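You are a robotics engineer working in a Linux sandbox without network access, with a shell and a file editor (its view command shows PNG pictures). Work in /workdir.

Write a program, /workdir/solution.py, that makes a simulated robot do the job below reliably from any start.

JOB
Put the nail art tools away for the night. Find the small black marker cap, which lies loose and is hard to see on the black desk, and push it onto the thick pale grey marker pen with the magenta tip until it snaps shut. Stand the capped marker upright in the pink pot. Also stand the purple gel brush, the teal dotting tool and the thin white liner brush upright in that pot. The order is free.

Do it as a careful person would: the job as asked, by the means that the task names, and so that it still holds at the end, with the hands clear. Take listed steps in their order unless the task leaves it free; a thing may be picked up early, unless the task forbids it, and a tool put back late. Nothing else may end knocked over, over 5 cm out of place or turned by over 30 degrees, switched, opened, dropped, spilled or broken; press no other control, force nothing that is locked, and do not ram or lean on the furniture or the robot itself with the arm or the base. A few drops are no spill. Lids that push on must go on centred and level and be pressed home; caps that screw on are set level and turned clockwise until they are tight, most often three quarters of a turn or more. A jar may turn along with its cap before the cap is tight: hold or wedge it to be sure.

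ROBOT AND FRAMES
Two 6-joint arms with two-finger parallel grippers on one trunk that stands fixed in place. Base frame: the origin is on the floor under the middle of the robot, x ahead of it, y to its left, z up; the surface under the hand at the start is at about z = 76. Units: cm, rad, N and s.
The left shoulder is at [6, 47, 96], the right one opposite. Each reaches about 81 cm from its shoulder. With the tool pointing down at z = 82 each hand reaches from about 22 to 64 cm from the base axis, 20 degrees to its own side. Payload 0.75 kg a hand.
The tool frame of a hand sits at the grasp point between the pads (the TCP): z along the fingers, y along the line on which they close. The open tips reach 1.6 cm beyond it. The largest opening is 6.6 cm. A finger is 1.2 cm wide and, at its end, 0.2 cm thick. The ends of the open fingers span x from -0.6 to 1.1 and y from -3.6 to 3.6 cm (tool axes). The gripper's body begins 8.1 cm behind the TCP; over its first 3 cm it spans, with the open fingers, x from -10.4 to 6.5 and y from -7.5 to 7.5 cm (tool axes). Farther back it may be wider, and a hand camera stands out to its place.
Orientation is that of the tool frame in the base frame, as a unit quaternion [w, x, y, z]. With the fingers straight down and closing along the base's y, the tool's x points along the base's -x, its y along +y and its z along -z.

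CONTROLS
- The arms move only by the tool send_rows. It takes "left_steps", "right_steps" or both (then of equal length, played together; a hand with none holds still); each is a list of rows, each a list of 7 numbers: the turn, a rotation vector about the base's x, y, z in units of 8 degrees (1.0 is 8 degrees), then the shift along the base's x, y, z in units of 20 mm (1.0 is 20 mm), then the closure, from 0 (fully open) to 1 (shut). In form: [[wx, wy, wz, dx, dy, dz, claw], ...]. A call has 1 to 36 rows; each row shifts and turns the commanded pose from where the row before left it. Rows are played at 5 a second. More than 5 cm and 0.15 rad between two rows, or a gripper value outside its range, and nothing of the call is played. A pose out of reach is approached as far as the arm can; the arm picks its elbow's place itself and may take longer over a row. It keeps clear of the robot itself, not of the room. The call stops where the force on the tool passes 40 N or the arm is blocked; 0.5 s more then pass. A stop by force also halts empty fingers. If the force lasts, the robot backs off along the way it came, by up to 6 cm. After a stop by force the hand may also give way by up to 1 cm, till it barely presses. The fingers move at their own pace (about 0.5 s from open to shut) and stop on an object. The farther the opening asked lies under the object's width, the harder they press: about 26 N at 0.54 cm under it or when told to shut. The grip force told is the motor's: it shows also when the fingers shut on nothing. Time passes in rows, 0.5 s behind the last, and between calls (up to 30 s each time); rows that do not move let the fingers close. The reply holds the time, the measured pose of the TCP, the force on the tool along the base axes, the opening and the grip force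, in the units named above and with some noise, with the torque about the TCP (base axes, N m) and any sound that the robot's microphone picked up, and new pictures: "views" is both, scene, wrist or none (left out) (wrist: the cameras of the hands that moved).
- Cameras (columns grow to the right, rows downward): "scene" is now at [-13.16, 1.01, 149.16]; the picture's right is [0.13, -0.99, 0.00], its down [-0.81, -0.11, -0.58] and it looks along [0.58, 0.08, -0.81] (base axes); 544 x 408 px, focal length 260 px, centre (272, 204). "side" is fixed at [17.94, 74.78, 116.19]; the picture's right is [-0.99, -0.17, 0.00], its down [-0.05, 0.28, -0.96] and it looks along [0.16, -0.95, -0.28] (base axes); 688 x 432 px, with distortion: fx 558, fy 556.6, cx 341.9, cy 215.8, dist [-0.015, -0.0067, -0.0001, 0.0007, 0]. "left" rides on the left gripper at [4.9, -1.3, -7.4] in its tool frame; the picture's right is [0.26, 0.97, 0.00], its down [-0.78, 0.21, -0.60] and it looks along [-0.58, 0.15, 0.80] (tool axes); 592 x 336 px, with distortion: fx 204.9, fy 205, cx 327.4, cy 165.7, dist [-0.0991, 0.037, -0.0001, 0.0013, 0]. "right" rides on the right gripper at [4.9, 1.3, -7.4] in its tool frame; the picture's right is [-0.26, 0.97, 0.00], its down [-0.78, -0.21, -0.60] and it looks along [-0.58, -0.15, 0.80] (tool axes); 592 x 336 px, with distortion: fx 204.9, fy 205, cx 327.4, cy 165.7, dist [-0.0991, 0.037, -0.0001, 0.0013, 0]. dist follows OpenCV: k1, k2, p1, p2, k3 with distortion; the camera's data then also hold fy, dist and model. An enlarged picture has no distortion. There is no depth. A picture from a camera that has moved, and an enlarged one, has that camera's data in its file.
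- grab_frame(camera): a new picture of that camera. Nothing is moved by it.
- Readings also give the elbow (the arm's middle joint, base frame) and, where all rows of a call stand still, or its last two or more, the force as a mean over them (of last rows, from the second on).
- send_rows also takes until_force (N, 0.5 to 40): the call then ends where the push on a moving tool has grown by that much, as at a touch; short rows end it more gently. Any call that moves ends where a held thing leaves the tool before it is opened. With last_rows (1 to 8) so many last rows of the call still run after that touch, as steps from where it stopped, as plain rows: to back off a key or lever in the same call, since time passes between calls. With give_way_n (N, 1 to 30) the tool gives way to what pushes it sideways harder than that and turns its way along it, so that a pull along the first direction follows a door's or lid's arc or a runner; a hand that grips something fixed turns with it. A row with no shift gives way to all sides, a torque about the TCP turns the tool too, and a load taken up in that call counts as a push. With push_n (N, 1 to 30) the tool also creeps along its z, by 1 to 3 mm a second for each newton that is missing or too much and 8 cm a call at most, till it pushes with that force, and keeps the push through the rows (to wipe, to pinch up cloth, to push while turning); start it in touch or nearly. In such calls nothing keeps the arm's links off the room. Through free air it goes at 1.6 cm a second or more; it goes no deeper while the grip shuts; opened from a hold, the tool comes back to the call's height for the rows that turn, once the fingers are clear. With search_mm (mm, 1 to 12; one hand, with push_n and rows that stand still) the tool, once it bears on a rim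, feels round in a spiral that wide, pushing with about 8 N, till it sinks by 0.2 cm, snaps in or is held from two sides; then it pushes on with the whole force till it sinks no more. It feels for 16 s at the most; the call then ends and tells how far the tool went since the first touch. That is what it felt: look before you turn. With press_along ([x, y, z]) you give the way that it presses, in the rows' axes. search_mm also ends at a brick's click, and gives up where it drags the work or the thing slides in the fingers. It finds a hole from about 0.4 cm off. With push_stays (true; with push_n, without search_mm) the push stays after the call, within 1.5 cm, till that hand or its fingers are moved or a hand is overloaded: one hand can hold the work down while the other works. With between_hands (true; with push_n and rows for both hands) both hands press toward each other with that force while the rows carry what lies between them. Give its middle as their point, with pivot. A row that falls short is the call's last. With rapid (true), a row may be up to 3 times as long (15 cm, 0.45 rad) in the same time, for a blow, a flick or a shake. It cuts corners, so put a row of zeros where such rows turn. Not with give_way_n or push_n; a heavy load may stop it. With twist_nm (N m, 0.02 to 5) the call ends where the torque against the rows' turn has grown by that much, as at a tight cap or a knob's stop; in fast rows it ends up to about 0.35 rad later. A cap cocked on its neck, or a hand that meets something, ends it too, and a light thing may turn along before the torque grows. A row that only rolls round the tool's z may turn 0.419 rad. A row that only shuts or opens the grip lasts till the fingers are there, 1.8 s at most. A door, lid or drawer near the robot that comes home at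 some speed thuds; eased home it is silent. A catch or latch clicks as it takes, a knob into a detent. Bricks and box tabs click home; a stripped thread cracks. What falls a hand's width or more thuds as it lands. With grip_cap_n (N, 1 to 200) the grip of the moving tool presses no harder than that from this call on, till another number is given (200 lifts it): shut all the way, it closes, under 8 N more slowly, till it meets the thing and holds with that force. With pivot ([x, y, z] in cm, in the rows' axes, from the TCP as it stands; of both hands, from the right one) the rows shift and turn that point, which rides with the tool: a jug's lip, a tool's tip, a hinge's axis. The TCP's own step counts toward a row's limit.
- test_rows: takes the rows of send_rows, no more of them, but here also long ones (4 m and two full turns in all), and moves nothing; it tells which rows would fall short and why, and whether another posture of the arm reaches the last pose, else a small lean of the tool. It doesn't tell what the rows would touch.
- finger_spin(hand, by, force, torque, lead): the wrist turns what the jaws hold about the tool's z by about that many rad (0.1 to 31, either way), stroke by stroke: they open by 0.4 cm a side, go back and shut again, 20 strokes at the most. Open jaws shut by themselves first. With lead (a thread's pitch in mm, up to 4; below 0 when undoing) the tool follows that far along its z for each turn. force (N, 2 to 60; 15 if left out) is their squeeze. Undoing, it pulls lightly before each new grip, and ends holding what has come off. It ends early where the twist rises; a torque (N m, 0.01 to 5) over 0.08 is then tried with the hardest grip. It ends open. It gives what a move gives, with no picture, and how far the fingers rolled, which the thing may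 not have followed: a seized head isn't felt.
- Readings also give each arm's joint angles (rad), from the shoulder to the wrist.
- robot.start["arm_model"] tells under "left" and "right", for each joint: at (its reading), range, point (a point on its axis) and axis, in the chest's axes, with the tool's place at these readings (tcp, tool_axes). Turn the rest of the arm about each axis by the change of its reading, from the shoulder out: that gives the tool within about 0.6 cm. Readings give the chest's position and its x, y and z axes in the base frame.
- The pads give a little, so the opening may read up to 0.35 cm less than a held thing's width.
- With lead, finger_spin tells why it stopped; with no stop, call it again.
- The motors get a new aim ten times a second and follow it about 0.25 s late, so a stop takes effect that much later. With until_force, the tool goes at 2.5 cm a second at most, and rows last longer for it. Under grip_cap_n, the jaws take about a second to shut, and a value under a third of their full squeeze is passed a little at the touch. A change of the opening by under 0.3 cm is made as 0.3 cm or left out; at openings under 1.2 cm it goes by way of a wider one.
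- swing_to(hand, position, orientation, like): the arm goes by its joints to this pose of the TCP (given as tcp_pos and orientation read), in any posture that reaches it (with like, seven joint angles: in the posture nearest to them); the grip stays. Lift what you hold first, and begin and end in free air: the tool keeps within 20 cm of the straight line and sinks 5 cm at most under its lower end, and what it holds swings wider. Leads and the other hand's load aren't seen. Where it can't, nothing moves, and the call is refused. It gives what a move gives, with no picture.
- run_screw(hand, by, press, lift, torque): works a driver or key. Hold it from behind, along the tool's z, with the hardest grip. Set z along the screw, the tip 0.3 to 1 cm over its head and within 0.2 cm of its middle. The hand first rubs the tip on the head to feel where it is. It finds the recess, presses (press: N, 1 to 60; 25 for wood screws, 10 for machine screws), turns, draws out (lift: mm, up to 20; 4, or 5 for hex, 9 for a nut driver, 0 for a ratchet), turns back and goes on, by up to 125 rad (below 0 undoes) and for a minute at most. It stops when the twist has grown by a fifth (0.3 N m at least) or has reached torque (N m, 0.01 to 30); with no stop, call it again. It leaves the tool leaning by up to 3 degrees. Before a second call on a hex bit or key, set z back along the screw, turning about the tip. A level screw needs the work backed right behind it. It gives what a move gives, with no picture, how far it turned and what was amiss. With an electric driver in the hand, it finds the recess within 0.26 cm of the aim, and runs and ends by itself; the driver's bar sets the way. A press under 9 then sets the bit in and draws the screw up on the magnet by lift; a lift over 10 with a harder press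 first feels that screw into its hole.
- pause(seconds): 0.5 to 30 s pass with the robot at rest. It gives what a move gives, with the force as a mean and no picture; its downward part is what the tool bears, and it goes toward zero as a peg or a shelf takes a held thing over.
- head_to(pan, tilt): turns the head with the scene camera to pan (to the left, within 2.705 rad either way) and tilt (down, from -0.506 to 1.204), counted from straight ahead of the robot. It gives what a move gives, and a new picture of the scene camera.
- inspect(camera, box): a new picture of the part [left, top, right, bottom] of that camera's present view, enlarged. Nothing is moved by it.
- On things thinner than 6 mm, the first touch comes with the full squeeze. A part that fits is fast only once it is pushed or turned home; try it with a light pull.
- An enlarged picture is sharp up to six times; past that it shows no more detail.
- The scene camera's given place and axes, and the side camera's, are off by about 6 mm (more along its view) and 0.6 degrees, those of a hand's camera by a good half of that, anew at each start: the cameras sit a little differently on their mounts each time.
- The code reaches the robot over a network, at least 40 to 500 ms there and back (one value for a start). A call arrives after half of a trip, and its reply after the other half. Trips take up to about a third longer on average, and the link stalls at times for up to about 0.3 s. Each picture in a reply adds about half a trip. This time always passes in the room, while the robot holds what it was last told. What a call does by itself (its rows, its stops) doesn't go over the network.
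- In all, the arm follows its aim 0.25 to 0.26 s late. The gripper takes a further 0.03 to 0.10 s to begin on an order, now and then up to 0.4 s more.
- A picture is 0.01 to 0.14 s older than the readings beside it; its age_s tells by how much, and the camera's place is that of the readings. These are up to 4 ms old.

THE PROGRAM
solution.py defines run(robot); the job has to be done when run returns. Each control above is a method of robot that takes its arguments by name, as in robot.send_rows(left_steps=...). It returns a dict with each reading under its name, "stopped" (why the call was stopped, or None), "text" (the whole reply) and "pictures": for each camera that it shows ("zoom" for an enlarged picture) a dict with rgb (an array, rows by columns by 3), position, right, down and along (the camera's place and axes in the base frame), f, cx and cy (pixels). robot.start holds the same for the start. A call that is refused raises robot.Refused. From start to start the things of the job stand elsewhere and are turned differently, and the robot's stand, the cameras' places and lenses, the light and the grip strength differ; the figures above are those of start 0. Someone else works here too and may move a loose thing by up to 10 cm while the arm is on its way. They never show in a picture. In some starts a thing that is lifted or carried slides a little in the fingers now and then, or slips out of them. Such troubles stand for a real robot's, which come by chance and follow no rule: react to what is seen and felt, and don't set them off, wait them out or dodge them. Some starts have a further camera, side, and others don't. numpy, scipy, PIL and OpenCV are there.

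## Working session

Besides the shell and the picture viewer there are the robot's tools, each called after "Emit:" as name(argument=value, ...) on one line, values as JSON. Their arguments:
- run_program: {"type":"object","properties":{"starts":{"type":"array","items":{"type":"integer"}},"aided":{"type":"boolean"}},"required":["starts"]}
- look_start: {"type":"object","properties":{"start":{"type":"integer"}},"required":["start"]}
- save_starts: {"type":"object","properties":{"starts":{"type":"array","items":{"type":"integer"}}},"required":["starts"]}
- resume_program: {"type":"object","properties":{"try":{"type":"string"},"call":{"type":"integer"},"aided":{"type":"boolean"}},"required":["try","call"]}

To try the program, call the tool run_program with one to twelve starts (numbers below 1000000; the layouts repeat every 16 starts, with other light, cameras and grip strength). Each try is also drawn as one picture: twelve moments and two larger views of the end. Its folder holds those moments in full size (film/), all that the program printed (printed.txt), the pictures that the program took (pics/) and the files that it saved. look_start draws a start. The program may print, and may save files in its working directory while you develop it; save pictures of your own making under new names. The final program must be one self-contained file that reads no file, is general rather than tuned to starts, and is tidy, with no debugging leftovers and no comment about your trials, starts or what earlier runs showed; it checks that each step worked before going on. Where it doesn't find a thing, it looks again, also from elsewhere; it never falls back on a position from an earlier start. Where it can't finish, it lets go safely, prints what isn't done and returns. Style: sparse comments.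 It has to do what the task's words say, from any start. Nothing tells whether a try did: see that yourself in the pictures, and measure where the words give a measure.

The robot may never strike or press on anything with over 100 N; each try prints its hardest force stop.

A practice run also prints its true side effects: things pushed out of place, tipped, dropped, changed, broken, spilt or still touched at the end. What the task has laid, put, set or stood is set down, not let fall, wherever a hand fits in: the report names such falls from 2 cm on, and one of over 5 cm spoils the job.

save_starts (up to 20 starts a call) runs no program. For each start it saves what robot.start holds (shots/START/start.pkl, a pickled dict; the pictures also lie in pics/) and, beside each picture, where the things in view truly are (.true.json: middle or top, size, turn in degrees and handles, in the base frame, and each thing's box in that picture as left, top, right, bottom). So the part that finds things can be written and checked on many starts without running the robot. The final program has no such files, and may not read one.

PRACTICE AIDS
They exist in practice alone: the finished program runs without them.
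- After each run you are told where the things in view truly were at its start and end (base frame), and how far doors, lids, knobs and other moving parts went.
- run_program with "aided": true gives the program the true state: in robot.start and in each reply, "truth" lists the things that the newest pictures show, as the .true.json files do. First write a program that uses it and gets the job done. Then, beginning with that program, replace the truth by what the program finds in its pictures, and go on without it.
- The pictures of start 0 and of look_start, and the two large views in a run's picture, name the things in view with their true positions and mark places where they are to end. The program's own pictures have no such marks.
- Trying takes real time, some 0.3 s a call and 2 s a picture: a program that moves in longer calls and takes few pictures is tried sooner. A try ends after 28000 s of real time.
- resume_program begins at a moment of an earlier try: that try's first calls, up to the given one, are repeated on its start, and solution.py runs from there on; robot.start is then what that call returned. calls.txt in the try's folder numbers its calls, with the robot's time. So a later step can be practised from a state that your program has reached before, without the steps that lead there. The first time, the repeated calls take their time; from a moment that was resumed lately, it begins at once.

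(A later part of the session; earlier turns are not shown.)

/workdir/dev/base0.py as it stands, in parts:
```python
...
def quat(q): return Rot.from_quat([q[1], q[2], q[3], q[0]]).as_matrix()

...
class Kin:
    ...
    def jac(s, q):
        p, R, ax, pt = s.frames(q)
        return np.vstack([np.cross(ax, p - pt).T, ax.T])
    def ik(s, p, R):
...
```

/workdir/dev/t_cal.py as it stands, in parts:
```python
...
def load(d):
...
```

```bash
cd /workdir; for s in 0 11; do cut -c1-230 runs/008_start$s/dev.txt | sed -n '/find_cap/,$p' | grep -v "^left_\|^right_\|^chest\|^head\|^time\|^right j\|tol 0.5"; done
```

```text
[34-38] t97 cpu2.9 find_cap cap [44.77 -7.62 77.1 ] ax [0. 0. 1.] d [-0.23  0.38  0.  ] tilt 0
[38-38] t97 cpu5.3 plan_capping left (8.2, 0.44, np.float64(0.0)) stand [30.22  5.22 84.45] [-0.16 -0.89 -0.43] pick (np.float64(0.0), 0.4)
    fit marker share 0.94 dx [-0.58 -0.02  0.  ]
[43-43] t116 cpu0.2 locate True marker [38.92  5.2  76.58] ax [-1. -0.  0.] d [-0.18  0.2  -0.02] tilt 90
[45-46] t122 cpu0.0 settle True tol 0.15 left dp [ 0.08  0.07 -0.07] dr 0.008 q [ 1.09  0.67  1.55 -0.53  0.8   1.47] F [-8.6 15.8  4. ] w 2.6
    fit marker share 0.94 dx [ 0.01 -0.02  0.  ]
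[48-56] t134 cpu0.0 settle True tol 0.08 left dp [ 0.01 -0.17 -0.02] dr 0.007 q [ 1.08  0.7   1.54 -0.54  0.77  1.48] F [  7.9 -14.1  -5.9] w 2.6
[56-57] t136 cpu0.0 slide left dp [ 0.15 -0.11  0.53] dr 0.010 q [ 1.08  0.7   1.54 -0.55  0.77  1.49] F [-1.4 -0.3  4.4] w 2.6
[57-58] t138 cpu0.0 grip left 0 -> 1.1
[58-59] t140 cpu0.0 slide left dp [-0.09  0.22 -0.53] dr 0.018 q [ 1.07  0.61  1.52 -0.48  0.87  1.39] F [ 0.5 -0.2 -8.5] w 1.1
[38-59] t140 cpu0.3 take marker [38.82  5.34 81.02] ax [-1.   -0.    0.01] d [-0.18  0.24  0.02] tilt 90 hold (array([-6.78,  0.  ,  5.02]), array([ 0.9 ,  0.  , -0.43]))
    fit marker share 0.62 dx [-0.16 -0.2   0.01 -0.01  0.01]
[61-63] t147 cpu0.2 check_hold marker [29.93  3.83 84.6 ] ax [-0.01 -0.01  1.  ] d [-0.07  0.13 -0.2 ] tilt 1 hold (array([-6.86, -0.04,  5.22]), array([ 0.9 ,  0.01, -0.43]))
[64-72] t159 cpu0.0 settle True tol 0.1 left dp [ 0.03 -0.06  0.15] dr 0.011 q [0.69 0.53 2.04 1.8  0.94 0.61] F [-3.1  1.6 -6.7] w 1.1
[72-73] t162 cpu0.0 slide left dp [ 0.18 -0.    0.22] dr 0.007 q [0.69 0.54 2.04 1.81 0.93 0.61] F [-8.   7.1  5. ] w 1.1
    fit marker share 0.61 dx [ 0.04 -0.    0.03  0.01 -0.01]
[73-75] t162 cpu0.2 check_hold marker [30.15  3.99 82.01] ax [0. 0. 1.] d [-0.15  0.09 -0.09] tilt 1 hold (array([-6.79,  0.05,  5.26]), array([ 0.9 , -0.  , -0.43]))
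    fit cap share 0.91 dx [ 0.1 -0. ]
[79-79] t169 cpu0.1 locate True cap [44.76 -7.76 77.1 ] ax [0. 0. 1.] d [-0.24  0.24  0.  ] tilt 0
[81-82] t175 cpu0.0 settle True tol 0.15 right dp [ 0.06 -0.02  0.04] dr 0.003 q [ 0.9   0.7   1.44 -0.4   0.8   1.18] F [ -9.4 -10.2   3.6] w 2.6
    fit cap share 0.89 dx [-0.01  0.04]
[84-92] t187 cpu0.0 settle True tol 0.08 right dp [-0.08 -0.25 -0.22] dr 0.011 q [ 0.88  0.76  1.41 -0.4   0.78  1.17] F [-1.5 -1.  -4.3] w 2.6
[92-93] t189 cpu0.0 slide right dp [0.23 0.37 0.56] dr 0.015 q [ 0.89  0.76  1.4  -0.42  0.76  1.19] F [ -8.5 -11.2   5.3] w 2.6
[93-94] t191 cpu0.0 grip right 0 -> 1.0
[94-95] t193 cpu0.0 slide right dp [-0.35 -0.19 -1.12] dr 0.030 q [ 0.89  0.69  1.38 -0.38  0.87  1.13] F [  0.6  -1.2 -10.2] w 1.0
[75-95] t193 cpu0.2 take cap [44.39 -7.45 80.99] ax [0.02 0.01 1.  ] d [-0.31  0.15 -0.01] tilt 1 hold (array([ 1.11, -0.  ,  2.24]), array([-0.4 ,  0.  , -0.92]))
[98-106] t210 cpu0.0 settle True tol 0.08 right dp [0.02 0.08 0.01] dr 0.005 q [ 1.06  0.53  1.37  0.22  0.85 -0.43] F [1.9 3.4 5.6] w 1.0
marker [30.32  3.9  81.79] ax [0. 0. 1.] d [-0.08  0.1  -0.11] tilt 1 | cap [30.34  4.02 89.43] ax [ 0. -0.  1.] d [-0.16 -0.08  0.03] tilt 0
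[110-115] t219 cpu0.0 settle True tol 0.08 right dp [-0.06 -0.02  0.02] dr 0.008 q [ 1.06  0.55  1.4   0.22  0.81 -0.43] F [ 2.8  9.8 21.7] w 1.0
marker [30.19  3.87 81.77] ax [0. 0. 1.] d [-0.11  0.07 -0.13] tilt 1 | cap [30.25  3.92 87.84] ax [ 0.01 -0.    1.  ] d [-0.15 -0.18 -0.26] tilt 22
0 right dp [-0.12 -0.19  0.34] dr 0.012 q [ 1.06  0.55  1.4   0.22  0.81 -0.42] F [ 2.7  4.9 23.7] w 1.02 holder [30.54  5.64 84.26] [-1.4  1.1  1.6] lead [  5.94  56.18  22.72 -33.86  -1.76  19.6 ] [0.04, 0.15, 0.04]
  SOUND 120 heard: snap
1 right dp [-0.12 -0.24 -0.33] dr 0.018 q [ 1.06  0.56  1.4   0.22  0.81 -0.42] F [ 5.5  9.3 24.5] w 1.0 holder [30.55  5.65 84.26] [-0.9  0.4  2.5] lead [  5.8   49.89  22.59 -31.65  -2.34  17.61] [-0.27, 0.09, 0.13]
2 right dp [-0.1  -0.23 -0.33] dr 0.016 q [ 1.06  0.56  1.4   0.22  0.8  -0.43] F [ 2.5  4.7 26.1] w 1.0 holder [30.57  5.67 84.25] [-1.3  0.7  2.9] lead [  5.85  54.61  24.48 -30.01  -7.34  17.46] [-0.31, 0.07, 0.08]
3 right dp [-0.03 -0.19 -0.32] dr 0.012 q [ 1.06  0.56  1.4   0.22  0.8  -0.43] F [ 3.2  6.2 29.3] w 1.0 holder [30.62  5.7  84.27] [-1.3  1.   2.3] lead [  7.14  59.48  26.23 -31.24  -9.68  20.14] [-0.31, 0.0, 0.12]
4 right dp [ 0.04 -0.17 -0.33] dr 0.007 q [ 1.06  0.56  1.41  0.22  0.79 -0.44] F [ 5.1  9.  31.5] w 1.0 holder [30.67  5.74 84.27] [-0.5  1.3  3.2] lead [  8.46  64.71  26.26 -32.79 -10.69  23.3 ] [-0.34, 0.04, 0.15]
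5 right dp [ 0.08 -0.12 -0.36] dr 0.004 q [ 1.06  0.56  1.41  0.22  0.78 -0.44] F [ 4.   4.  32.7] w 1.0 holder [30.72  5.78 84.24] [0.1 2.3 2.7] lead [  8.78  70.32  24.54 -32.94  -8.44  23.82] [-0.42, 0.09, 0.14]
6 right dp [ 0.11 -0.04 -0.48] dr 0.009 q [ 1.06  0.56  1.41  0.23  0.77 -0.44] F [ 1.5  1.9 34. ] w 1.0 holder [30.77  5.81 84.24] [0.1 4.7 2.1] lead [  8.61  77.22  24.01 -32.77  -7.98  23.11] [-0.39, 0.07, 0.12]
7 right dp [ 0.22  0.02 -0.53] dr 0.017 q [ 1.06  0.56  1.42  0.23  0.76 -0.45] F [ 0.4 -0.7 38.4] w 1.0 holder [30.87  5.87 84.24] [-0.6  4.4  2.8] lead [ 10.33  85.85  22.91 -34.83  -6.82  24.3 ] [-0.45, 0.14, 0.12]
  STOP 127 stopped in row 4 (right hand): the force on the tool passed its limit at 40 N (the readings are from after the stop); the commanded pose is now the measured one
8 right dp [ 0.3   0.09 -0.47] dr 0.024 q [ 1.06  0.56  1.42  0.23  0.75 -0.44] F [-0.3  0.2  0.3] w 1.0 holder [30.93  5.91 84.27] [ 2.2 -0.8  0.7] lead [0. 0. 0. 0. 0. 0.] [0.11, -0.19, -0.06]
stops so far: 1, the hardest at 40 N
stopped in row 4 (right hand): the force on the tool passed its limit at 40 N (the readings are from after the stop); the commanded pose is now the measured one
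marker [30.59  4.13 81.79] ax [0.01 0.   1.  ] d [-0.11  0.13 -0.11] tilt 2 | cap [30.62  4.05 86.65] ax [-0.   -0.02  1.  ] d [-0.18 -0.05 -0.65] tilt 1
[131-132] t239 cpu0.0 slide right dp [-0.05  0.14 -0.7 ] dr 0.013 q [ 1.04  0.44  1.46  0.21  0.85 -0.43] F [ 9.4 18.5 -3.1] w 2.4
marker [30.58  4.13 81.79] ax [0. 0. 1.] d [-0.12  0.13 -0.11] tilt 2 | cap [30.19  1.65 91.41] ax [-0.01 -0.    1.  ] d [-0.61 -2.45  4.11] tilt 2
calls 135 time 239.3 cpu 21.237628454
[35-39] t100 cpu3.0 find_cap cap [36.37 -3.76 76.61] ax [-1.   -0.06  0.  ] d [-8.63 14.24 -0.49] tilt 0
Traceback (most recent call last):
  File "solution.py", line 1209, in run
    try: _run(SPY)
         ~~~~^^^^^
  File "solution.py", line 1135, in run
    job.cap_marker()
    ~~~~~~~~~~~~~~^^
  File "solution.py", line 1113, in cap_marker
    holder, grasp, stand, pick = self.plan_capping()
                                 ~~~~~~~~~~~~~~~~~^^
  File "solution.py", line 1163, in g
    try: r = f(self, *a, **k)
             ~^^^^^^^^^^^^^^^
  File "solution.py", line 1110, in plan_capping
    return ranked(plans)[0][1:]
           ~~~~~~~~~~~~~^^^
IndexError: list index out of range

calls 39 time 100.2 cpu 12.961956457
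```

```bash
cd /workdir; cat > /tmp/a.py <<'E'
import pickle,numpy as np,sys
np.set_printoptions(precision=0,suppress=True,linewidth=220,formatter=dict(float=lambda x:f'{x:5.0f}'))
S=pickle.load(open(sys.argv[1]+'/servo.pkl','rb'))
for n,h,q,aim,play,t,k,q1,aim1,F in S:
    if any(int(a)<=n<=int(b) for a,b in zip(sys.argv[2::2],sys.argv[3::2])): print(f'{n:3d}',h[0],'want',(t-q)*1e3,'dcmd',(aim1-aim)*1e3,'moved',(q1-q)*1e3,'lead',(aim1-q1)*1e3)
E
python3 /tmp/a.py runs/008_start0 45 57 81 93 98 106
```

```text
 45 l want [  -52   146   -24   -52  -127    29] dcmd [  -52   174   -24   -60  -137    39] moved [  -53   129    -9   -59  -145    39] lead [   -5    26   -41     7    14    -7]
 46 l want [    1    17   -15     6    17    -9] dcmd [    1    17   -15    14    27   -19] moved [   -1    20   -19     8    24   -17] lead [   -3    22   -36    14    17    -9]
 48 l want [  -11    27   -12    -8   -24     7] dcmd [  -11    27   -12   -16   -34    17] moved [   -8    30   -16   -15   -20    19] lead [   -7    19   -32    12     4   -12]
 49 l want [   -3    -3     4     6    -3   -13] dcmd [   -3   -31    14    14    -3   -23] moved [   -5     0     1    16    -9   -23] lead [   -5   -12   -19    11    10   -12]
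 50 l want [    2    -3     3    -9     6    10] dcmd [    8    -9     5   -17    16    20] moved [    1    -1     8   -12     5    10] lead [    3   -21   -22     6    20    -1]
 51 l want [    1    -3    -5     3     1     0] dcmd [    3    -9   -15    11     1     0] moved [    3    -9     2     4     0     4] lead [    3   -21   -38    12    21    -6]
 52 l want [   -1     6    -7    -2     0    -4] dcmd [   -7    34    -9   -10     0   -14] moved [    0     0   -12    -8     6    -4] lead [   -5    12   -35    11    16   -16]
 53 l want [   -2     5     5     6    -5    -1] dcmd [   -3    11    15    14   -15    -1] moved [   -2     0    10    -1   -19     2] lead [   -6    23   -29    26    20   -19]
 54 l want [    0     5    -4     7    14    -3] dcmd [    0    11   -14     9    24    -3] moved [   -2     7     0    16    18    -7] lead [   -4    26   -44    19    26   -15]
 55 l want [    2    -2    -5    -9    -4     4] dcmd [    8   -30    -7   -17   -14    14] moved [    3     1   -13    -6     1     3] lead [    1    -5   -38     9    11    -4]
 56 l want [   -1    -3     9    -2    -5     1] dcmd [   -1    -9    19    -2    -7     1] moved [    0    -0     5    -5    -8     8] lead [   -0   -13   -24    11    13   -11]
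 57 l want [   -1     9     3    -4    -7     2] dcmd [   -7    32     3    -4    -7     2] moved [   -2     0     1    -7    -2     6] lead [   -6    18   -22    14     8   -15]
 81 r want [  -33   112   -30   -37   -95    27] dcmd [  -33   135   -30   -45  -105    37] moved [  -32   101   -28   -39   -96    35] lead [   -2    20   -33    -3     7     2]
 82 r want [   -1    12    -2     2     2    -8] dcmd [   -1    12    -2    10    12   -18] moved [   -2    12    -3     4     2   -14] lead [   -0    20   -32     4    17    -2]
 84 r want [  -14    57   -32    -9   -28     4] dcmd [  -14    57   -32   -17   -38    14] moved [  -11    61   -32   -22   -30    21] lead [   -3    17   -31     9     9    -8]
 85 r want [   -3    -3     1    13     2   -16] dcmd [   -3   -31     1    21    12   -26] moved [   -5    -0    -2    21    -0   -27] lead [   -2   -15   -29     9    21    -8]
 86 r want [    1    -3     2    -8     2    11] dcmd [    7    -9    12   -16     4    21] moved [    4    -2     3   -17     4    25] lead [    1   -22   -20     9    20   -12]
 87 r want [   -3    -2    -1     9    -2   -14] dcmd [   -9    -2    -1    17   -12   -24] moved [   -6    -0    -1    20    -4   -31] lead [   -2   -24   -20     6    13    -6]
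 88 r want [    3    -2     0   -11     2    16] dcmd [    9    -7     0   -19    12    26] moved [    4    -6     3   -18     2    24] lead [    3   -25   -23     5    23    -3]
 89 r want [   -1     4    -3     7    -0    -7] dcmd [   -7    32   -13    15    -0   -17] moved [   -4    -0    -5    14     7   -15] lead [   -1     8   -30     6    15    -5]
 90 r want [    2     5     2    -7    -7     8] dcmd [    8    10    12   -15   -17    18] moved [    3     1     3    -7   -15     8] lead [    5    17   -21    -2    13     4]
 91 r want [   -0     4    -0    -0     8    -0] dcmd [   -0    10    -0    -0    18    -0] moved [    3     6     3    -8     9     7] lead [    2    21   -24     5    22    -4]
 92 r want [   -3    -2    -4     7    -1    -8] dcmd [   -9   -30   -14    15    -1   -18] moved [   -6    -0    -1    15     3   -16] lead [   -1    -9   -37     5    18    -5]
 93 r want [    3     6    -2   -12   -12    14] dcmd [    9    29    -4   -20   -22    24] moved [    4     1   -11   -11   -12    14] lead [    4    19   -30    -3     8     5]
 98 r want [   -1    30    46    11   -72   -18] dcmd [   -1    58    46    19   -72   -28] moved [    2    12    50    12   -76   -25] lead [   11     8     5   -23   -13    24]
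 99 r want [   -2    17    -4    -1     4     7] dcmd [   -8    17   -14    -9    14    17] moved [   -4    17     1    -4     7    13] lead [    6     8   -11   -29    -7    29]
100 r want [    1     0    -5     2    -4    -6] dcmd [    7     0    -7    10   -14   -16] moved [    2     2    -7     3    -9    -6] lead [   11     6   -11   -22   -12    19]
101 r want [   -0    -2     2    -1     5     0] dcmd [   -0   -30    12    -9    15     0] moved [    1    -1    -1    -9    14     1] lead [   10   -24     2   -23   -11    18]
102 r want [   -1    -2     3     7    -9    -1] dcmd [   -7    -7     5    15   -19    -1] moved [   -5     1    -1    20   -14    -9] lead [    7   -32     8   -27   -16    27]
103 r want [    3    -3     4   -13     5     8] dcmd [    9    -8     6   -21    15    18] moved [    6    -4    11   -22     5    18] lead [   10   -36     3   -26    -6    27]
104 r want [   -3     1    -7    10     0   -10] dcmd [   -9    29   -17    18     0   -20] moved [   -4    -0    -0    13     3   -10] lead [    5    -7   -14   -21    -9    16]
105 r want [    1     2    -7    -3    -3    -0] dcmd [    1     7    -9   -11   -13    -0] moved [   -0    -0   -19    -7    -3     1] lead [    6     1    -4   -25   -19    15]
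106 r want [    1     2    12     4    -0    -1] dcmd [    1     8    22    12    -0    -1] moved [   -0     3    12     9    -3    -5] lead [    7     6     7   -22   -16    18]
```

```bash
cd /workdir; sed -n '88,93p' runs/008_start0/calls.txt | cut -c1-400; cat > /tmp/b.py <<'E'
import sys; sys.path.insert(0,'/workdir/dev')
from base0 import *
np.set_printoptions(precision=2,suppress=True,linewidth=220)
for f in ('runs/008_start0','runs/007_start0','runs/007_start3'):
  if not os.path.exists(f+'/servo.pkl'): continue
  S=pickle.load(open(f+'/servo.pkl','rb'))
  for a,b in((48,57),(64,72),(84,93),(99,106)):
    E=[e for e in S if a<=e[0]<=b];k=Kin(E[0][1])
    lead=np.array([e[8]-e[7] for e in E]);d=np.sign([e[8]-e[3] for e in E]);res=[]
    for j in range(6):
        A=np.c_[np.ones(len(E)),d[:,j]];c=np.linalg.lstsq(A,lead[:,j],rcond=None)[0];res.append(lead[:,j]-A@c);print(f'band {c[1]*1e3:5.1f} sd {res[-1].std()*1e3:4.1f}',end=' | ')
    res=np.array(res);res[1]=0;C=k.jac(E[0][7])@res;print('cart sd cm',C[:3].std(1),'mrad',C[3:].std(1)*1e3)
    print(np.corrcoef(res[[0,2,3,4,5]]).round(1).tolist())
E
python3 /tmp/b.py
```

```text
88 181.9 s send_rows
89 183.2 s send_rows
90 184.3 s send_rows
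91 185.6 s send_rows
92 186.9 s send_rows
93 188.8 s send_rows
band   2.7 sd  2.4 | band  17.0 sd  5.4 | band   7.1 sd  3.8 | band   3.3 sd  4.3 | band   4.9 sd  4.4 | band   3.7 sd  4.1 | cart sd cm [0.1  0.07 0.09] mrad [1.6  2.52 4.47]
[[1.0, 0.3, -0.4, -0.1, 0.3], [0.3, 1.0, -0.5, -0.9, 0.1], [-0.4, -0.5, 1.0, 0.4, -0.8], [-0.1, -0.9, 0.4, 1.0, 0.1], [0.3, 0.1, -0.8, 0.1, 1.0]]
band   2.3 sd  2.1 | band  13.1 sd 10.1 | band   4.0 sd  4.3 | band   5.5 sd  3.5 | band   3.9 sd  2.8 | band   2.3 sd  5.2 | cart sd cm [0.13 0.13 0.14] mrad [4.87 4.48 4.2 ]
[[1.0, -0.2, -0.0, -0.3, -0.3], [-0.2, 1.0, -0.4, -0.3, -0.1], [-0.0, -0.4, 1.0, 0.1, -0.4], [-0.3, -0.3, 0.1, 1.0, -0.5], [-0.3, -0.1, -0.4, -0.5, 1.0]]
band   2.2 sd  1.7 | band  17.7 sd  5.5 | band   2.9 sd  4.8 | band   1.4 sd  3.8 | band   4.4 sd  2.6 | band   1.3 sd  4.8 | cart sd cm [0.13 0.13 0.14] mrad [4.01 3.92 1.47]
[[1.0, 0.1, -0.6, 0.2, 0.8], [0.1, 1.0, 0.0, -0.2, 0.0], [-0.6, 0.0, 1.0, -0.0, -1.0], [0.2, -0.2, -0.0, 1.0, 0.0], [0.8, 0.0, -1.0, 0.0, 1.0]]
band   0.8 sd  2.1 | band  16.7 sd  5.2 | band   7.3 sd  3.3 | band   1.2 sd  2.4 | band   3.8 sd  2.4 | band   2.8 sd  4.2 | cart sd cm [0.1  0.11 0.12] mrad [3.45 1.7  3.61]
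[[1.0, -0.5, 0.2, 0.4, 0.0], [-0.5, 1.0, -0.4, -0.3, 0.2], [0.2, -0.4, 1.0, -0.3, -0.9], [0.4, -0.3, -0.3, 1.0, 0.5], [0.0, 0.2, -0.9, 0.5, 1.0]]
```

```bash
cd /workdir; cat > /tmp/b.py <<'E'
import sys; sys.path.insert(0,'/workdir/dev')
from base0 import *
np.set_printoptions(precision=1,suppress=True,linewidth=220)
S=pickle.load(open('runs/008_start0/servo.pkl','rb'))
for a,b in zip(S,S[1:]):
    if a[1]==b[1] and b[0]-a[0]>1 and a[0]>38: print(a[0],b[0],(b[2]-a[7])*1e3)
L=pickle.load(open('runs/003_start0/log.pkl','rb'));k=Kin('left');prev=None;n=0
for e in L[1:]:
    r=e['last'];q=k.ik(np.array(r['left_tcp_pos']),quat(r['left_orientation']));c=k.ik(*e['cmd']['left'])
    if prev is not None and n<46: print(e['tag'],round(r['time']-prev[2],1),'dcmd',((c-prev[1])*1e3).round(),'moved',(q-prev[0])*1e3);n+=1
    prev=q,c,r['time']
E
python3 /tmp/b.py
```

```text
42 45 [ 0.3 -0.2 -6.7 -0.9  8.2 -0. ]
46 48 [0. 0. 0. 0. 0. 0.]
57 59 [-0.7  0.   0.8 -0.3 -1.4 -2. ]
61 64 [0. 0. 0. 0. 0. 0.]
78 81 [-2.3 -0.7 -3.2  7.   3.  -5.3]
82 84 [0. 0. 0. 0. 0. 0.]
93 95 [ 0.9  0.7 -0.6 -7.1 -4.8 12.6]
106 110 [0. 0. 0. 0. 0. 0.]
115 132 [ -5.3  14.2  22.7   3.6 -56.7 -14.5]
gel brush:side 0.0 dcmd [0. 0. 0. 0. 0. 0.] moved [0. 0. 0. 0. 0. 0.]
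dotting tool:side 0.0 dcmd [0. 0. 0. 0. 0. 0.] moved [0. 0. 0. 0. 0. 0.]
liner brush:side 0.0 dcmd [0. 0. 0. 0. 0. 0.] moved [0. 0. 0. 0. 0. 0.]
brush pot:side 0.0 dcmd [0. 0. 0. 0. 0. 0.] moved [0. 0. 0. 0. 0. 0.]
marker cap:side 0.0 dcmd [0. 0. 0. 0. 0. 0.] moved [0. 0. 0. 0. 0. 0.]
move 4.7 dcmd [ -23.  128.  227.    0. -368.  -23.] moved [ -17.5  105.9  231.5   -1.6 -367.1  -16.8]
j0 0.9 dcmd [ 8.  0.  0. -0.  0. -0.] moved [-0.3  1.1  2.7  1.7 -2.5 -7. ]
j0 1.0 dcmd [8. 0. 0. 0. 0. 0.] moved [10.8  1.9 -1.2 -4.6  1.1  2.6]
j0 1.1 dcmd [8. 0. 0. 0. 0. 0.] moved [ 1.4 -0.5  1.2  6.2 -1.2 -3.1]
j0 1.0 dcmd [ 8. -0.  0. -0.  0. -0.] moved [11.4  0.6  0.5 -0.1 -1.1 -0.6]
j0 1.0 dcmd [ 8.  0.  0.  0.  0. -0.] moved [ 8.   0.1  2.8 -0.1 -2.9  4.1]
j0 1.0 dcmd [ 8.  0. -0.  0.  0.  0.] moved [ 8.9  0.6  0.5 -3.1 -0.8  0.2]
j0 1.0 dcmd [-8. -0.  0. -0.  0. -0.] moved [ 0.  -0.2  1.  -0.  -0.8  0. ]
j0 1.0 dcmd [-8.  0.  0. -0.  0.  0.] moved [-11.8   0.6  -0.7   3.5   2.5  -5.2]
j0 1.0 dcmd [-8.  0. -0.  0.  0.  0.] moved [-6.9 -0.5  1.1 -1.6 -1.9 -0.3]
j0 1.0 dcmd [-8.  0.  0. -0.  0.  0.] moved [-7.   1.2 -1.8 -1.4  2.2  1.5]
j0 1.0 dcmd [-8.  0.  0. -0.  0. -0.] moved [-8.1  0.1  1.2  0.1 -1.4 -4.1]
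j0 1.0 dcmd [-8.  0.  0.  0.  0.  0.] moved [-8.   0.9 -1.1  0.3  3.   1.9]
j0 0.9 dcmd [-8.  0.  0. -0.  0.  0.] moved [-6.4 -1.3  2.1 -1.6 -2.   2.3]
j0 1.1 dcmd [-8.  0.  0.  0.  0.  0.] moved [-8.1  1.4 -1.5 -1.4  1.6  4.4]
j0 1.0 dcmd [-8. -0.  0.  0.  0. -0.] moved [-9.7 -0.2  1.4  1.5 -2.8 -2.3]
j0 0.9 dcmd [-8.  0. -0. -0.  0.  0.] moved [-5.8  0.6 -1.  -1.4  1.9  0.8]
j0 1.0 dcmd [-8.  0.  0. -0.  0. -0.] moved [-7.7 -1.6  2.5  1.5 -2.4 -0.3]
j0 1.0 dcmd [-8.  0.  0.  0.  0.  0.] moved [-7.9  0.4  0.5 -1.6 -2.2  0.8]
j0 0.9 dcmd [ 8.  0.  0. -0.  0. -0.] moved [ 0.6  1.9 -2.6  0.2  3.5  4.5]
j0 1.0 dcmd [8. 0. 0. 0. 0. 0.] moved [ 8.6 -0.1 -0.3 -0.   0.3  0.6]
j0 1.0 dcmd [ 8. -0.  0.  0.  0. -0.] moved [ 8.8 -1.5  3.  -1.7 -2.8  1.5]
j0 1.0 dcmd [ 8.  0. -0. -0.  0.  0.] moved [ 8.7  1.  -1.3  1.6  1.5  0. ]
j0 1.0 dcmd [ 8.  0.  0. -0.  0.  0.] moved [ 3.8 -0.2  0.6  1.7  0.8 -2.9]
j0 1.0 dcmd [8. 0. 0. 0. 0. 0.] moved [ 7.2  0.8 -0.9  1.4 -1.4 -5.4]
j1 1.3 dcmd [ 0.  8.  0. -0. -0. -0.] moved [ 1.6  1.4 -1.1 -1.7 -1.6  2.3]
j1 1.1 dcmd [-0.  8.  0. -0.  0.  0.] moved [ 0.2 10.4  0.8 -0.1  4.4  0.3]
j1 1.0 dcmd [ 0.  8. -0.  0.  0. -0.] moved [-0.1 10.2 -0.8  0.8 -1.  -0.4]
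j1 1.1 dcmd [-0.  8.  0. -0. -0.  0.] moved [ 0.3  3.7  1.5  0.  -5.2  0.3]
j1 1.0 dcmd [ 0.  8. -0.  0.  0.  0.] moved [ 1.2  9.4 -2.4 -2.   4.4  2. ]
j1 1.0 dcmd [-0.  8.  0. -0. -0. -0.] moved [-1.1  7.1  1.7  2.2 -1.9 -2. ]
j1 1.0 dcmd [ 0. -8. -0.  0.  0.  0.] moved [-0.2  0.7  0.1  0.2  2.  -0.3]
j1 1.0 dcmd [-0. -8.  0. -0. -0. -0.] moved [ 0.1  0.8 -0.9  0.   0.1  0.1]
j1 1.1 dcmd [ 0. -8. -0.  0.  0.  0.] moved [ 1.2 -1.1  1.4 -1.4  1.2  1.8]
j1 1.0 dcmd [-0. -8.  0. -0. -0.  0.] moved [-0.3 -0.3 -0.2  3.1  0.3 -1.6]
j1 1.0 dcmd [ 0. -8.  0.  0.  0. -0.] moved [-0.1 -1.4  0.3 -1.8 -0.3 -5.3]
j1 1.0 dcmd [ 0. -8. -0.  0.  0.  0.] moved [-0.6 -3.8 -0.2  1.4  2.5 -1.2]
j1 1.0 dcmd [-0. -8.  0. -0.  0. -0.] moved [ 1.  -8.1 -2.3 -1.  -0.8  1.4]
j1 1.0 dcmd [ 0. -8.  0.  0.  0.  0.] moved [ -0.5 -12.4   1.1   1.8  -3.1  -1.3]
j1 1.0 dcmd [ 0. -8.  0. -0. -0. -0.] moved [ 0.4 -2.6 -0.7 -1.4  4.8  1. ]
j1 0.9 dcmd [ 0. -8. -0. -0.  0.  0.] moved [  0.1 -14.2   1.1   0.2  -2.5  -2. ]
```

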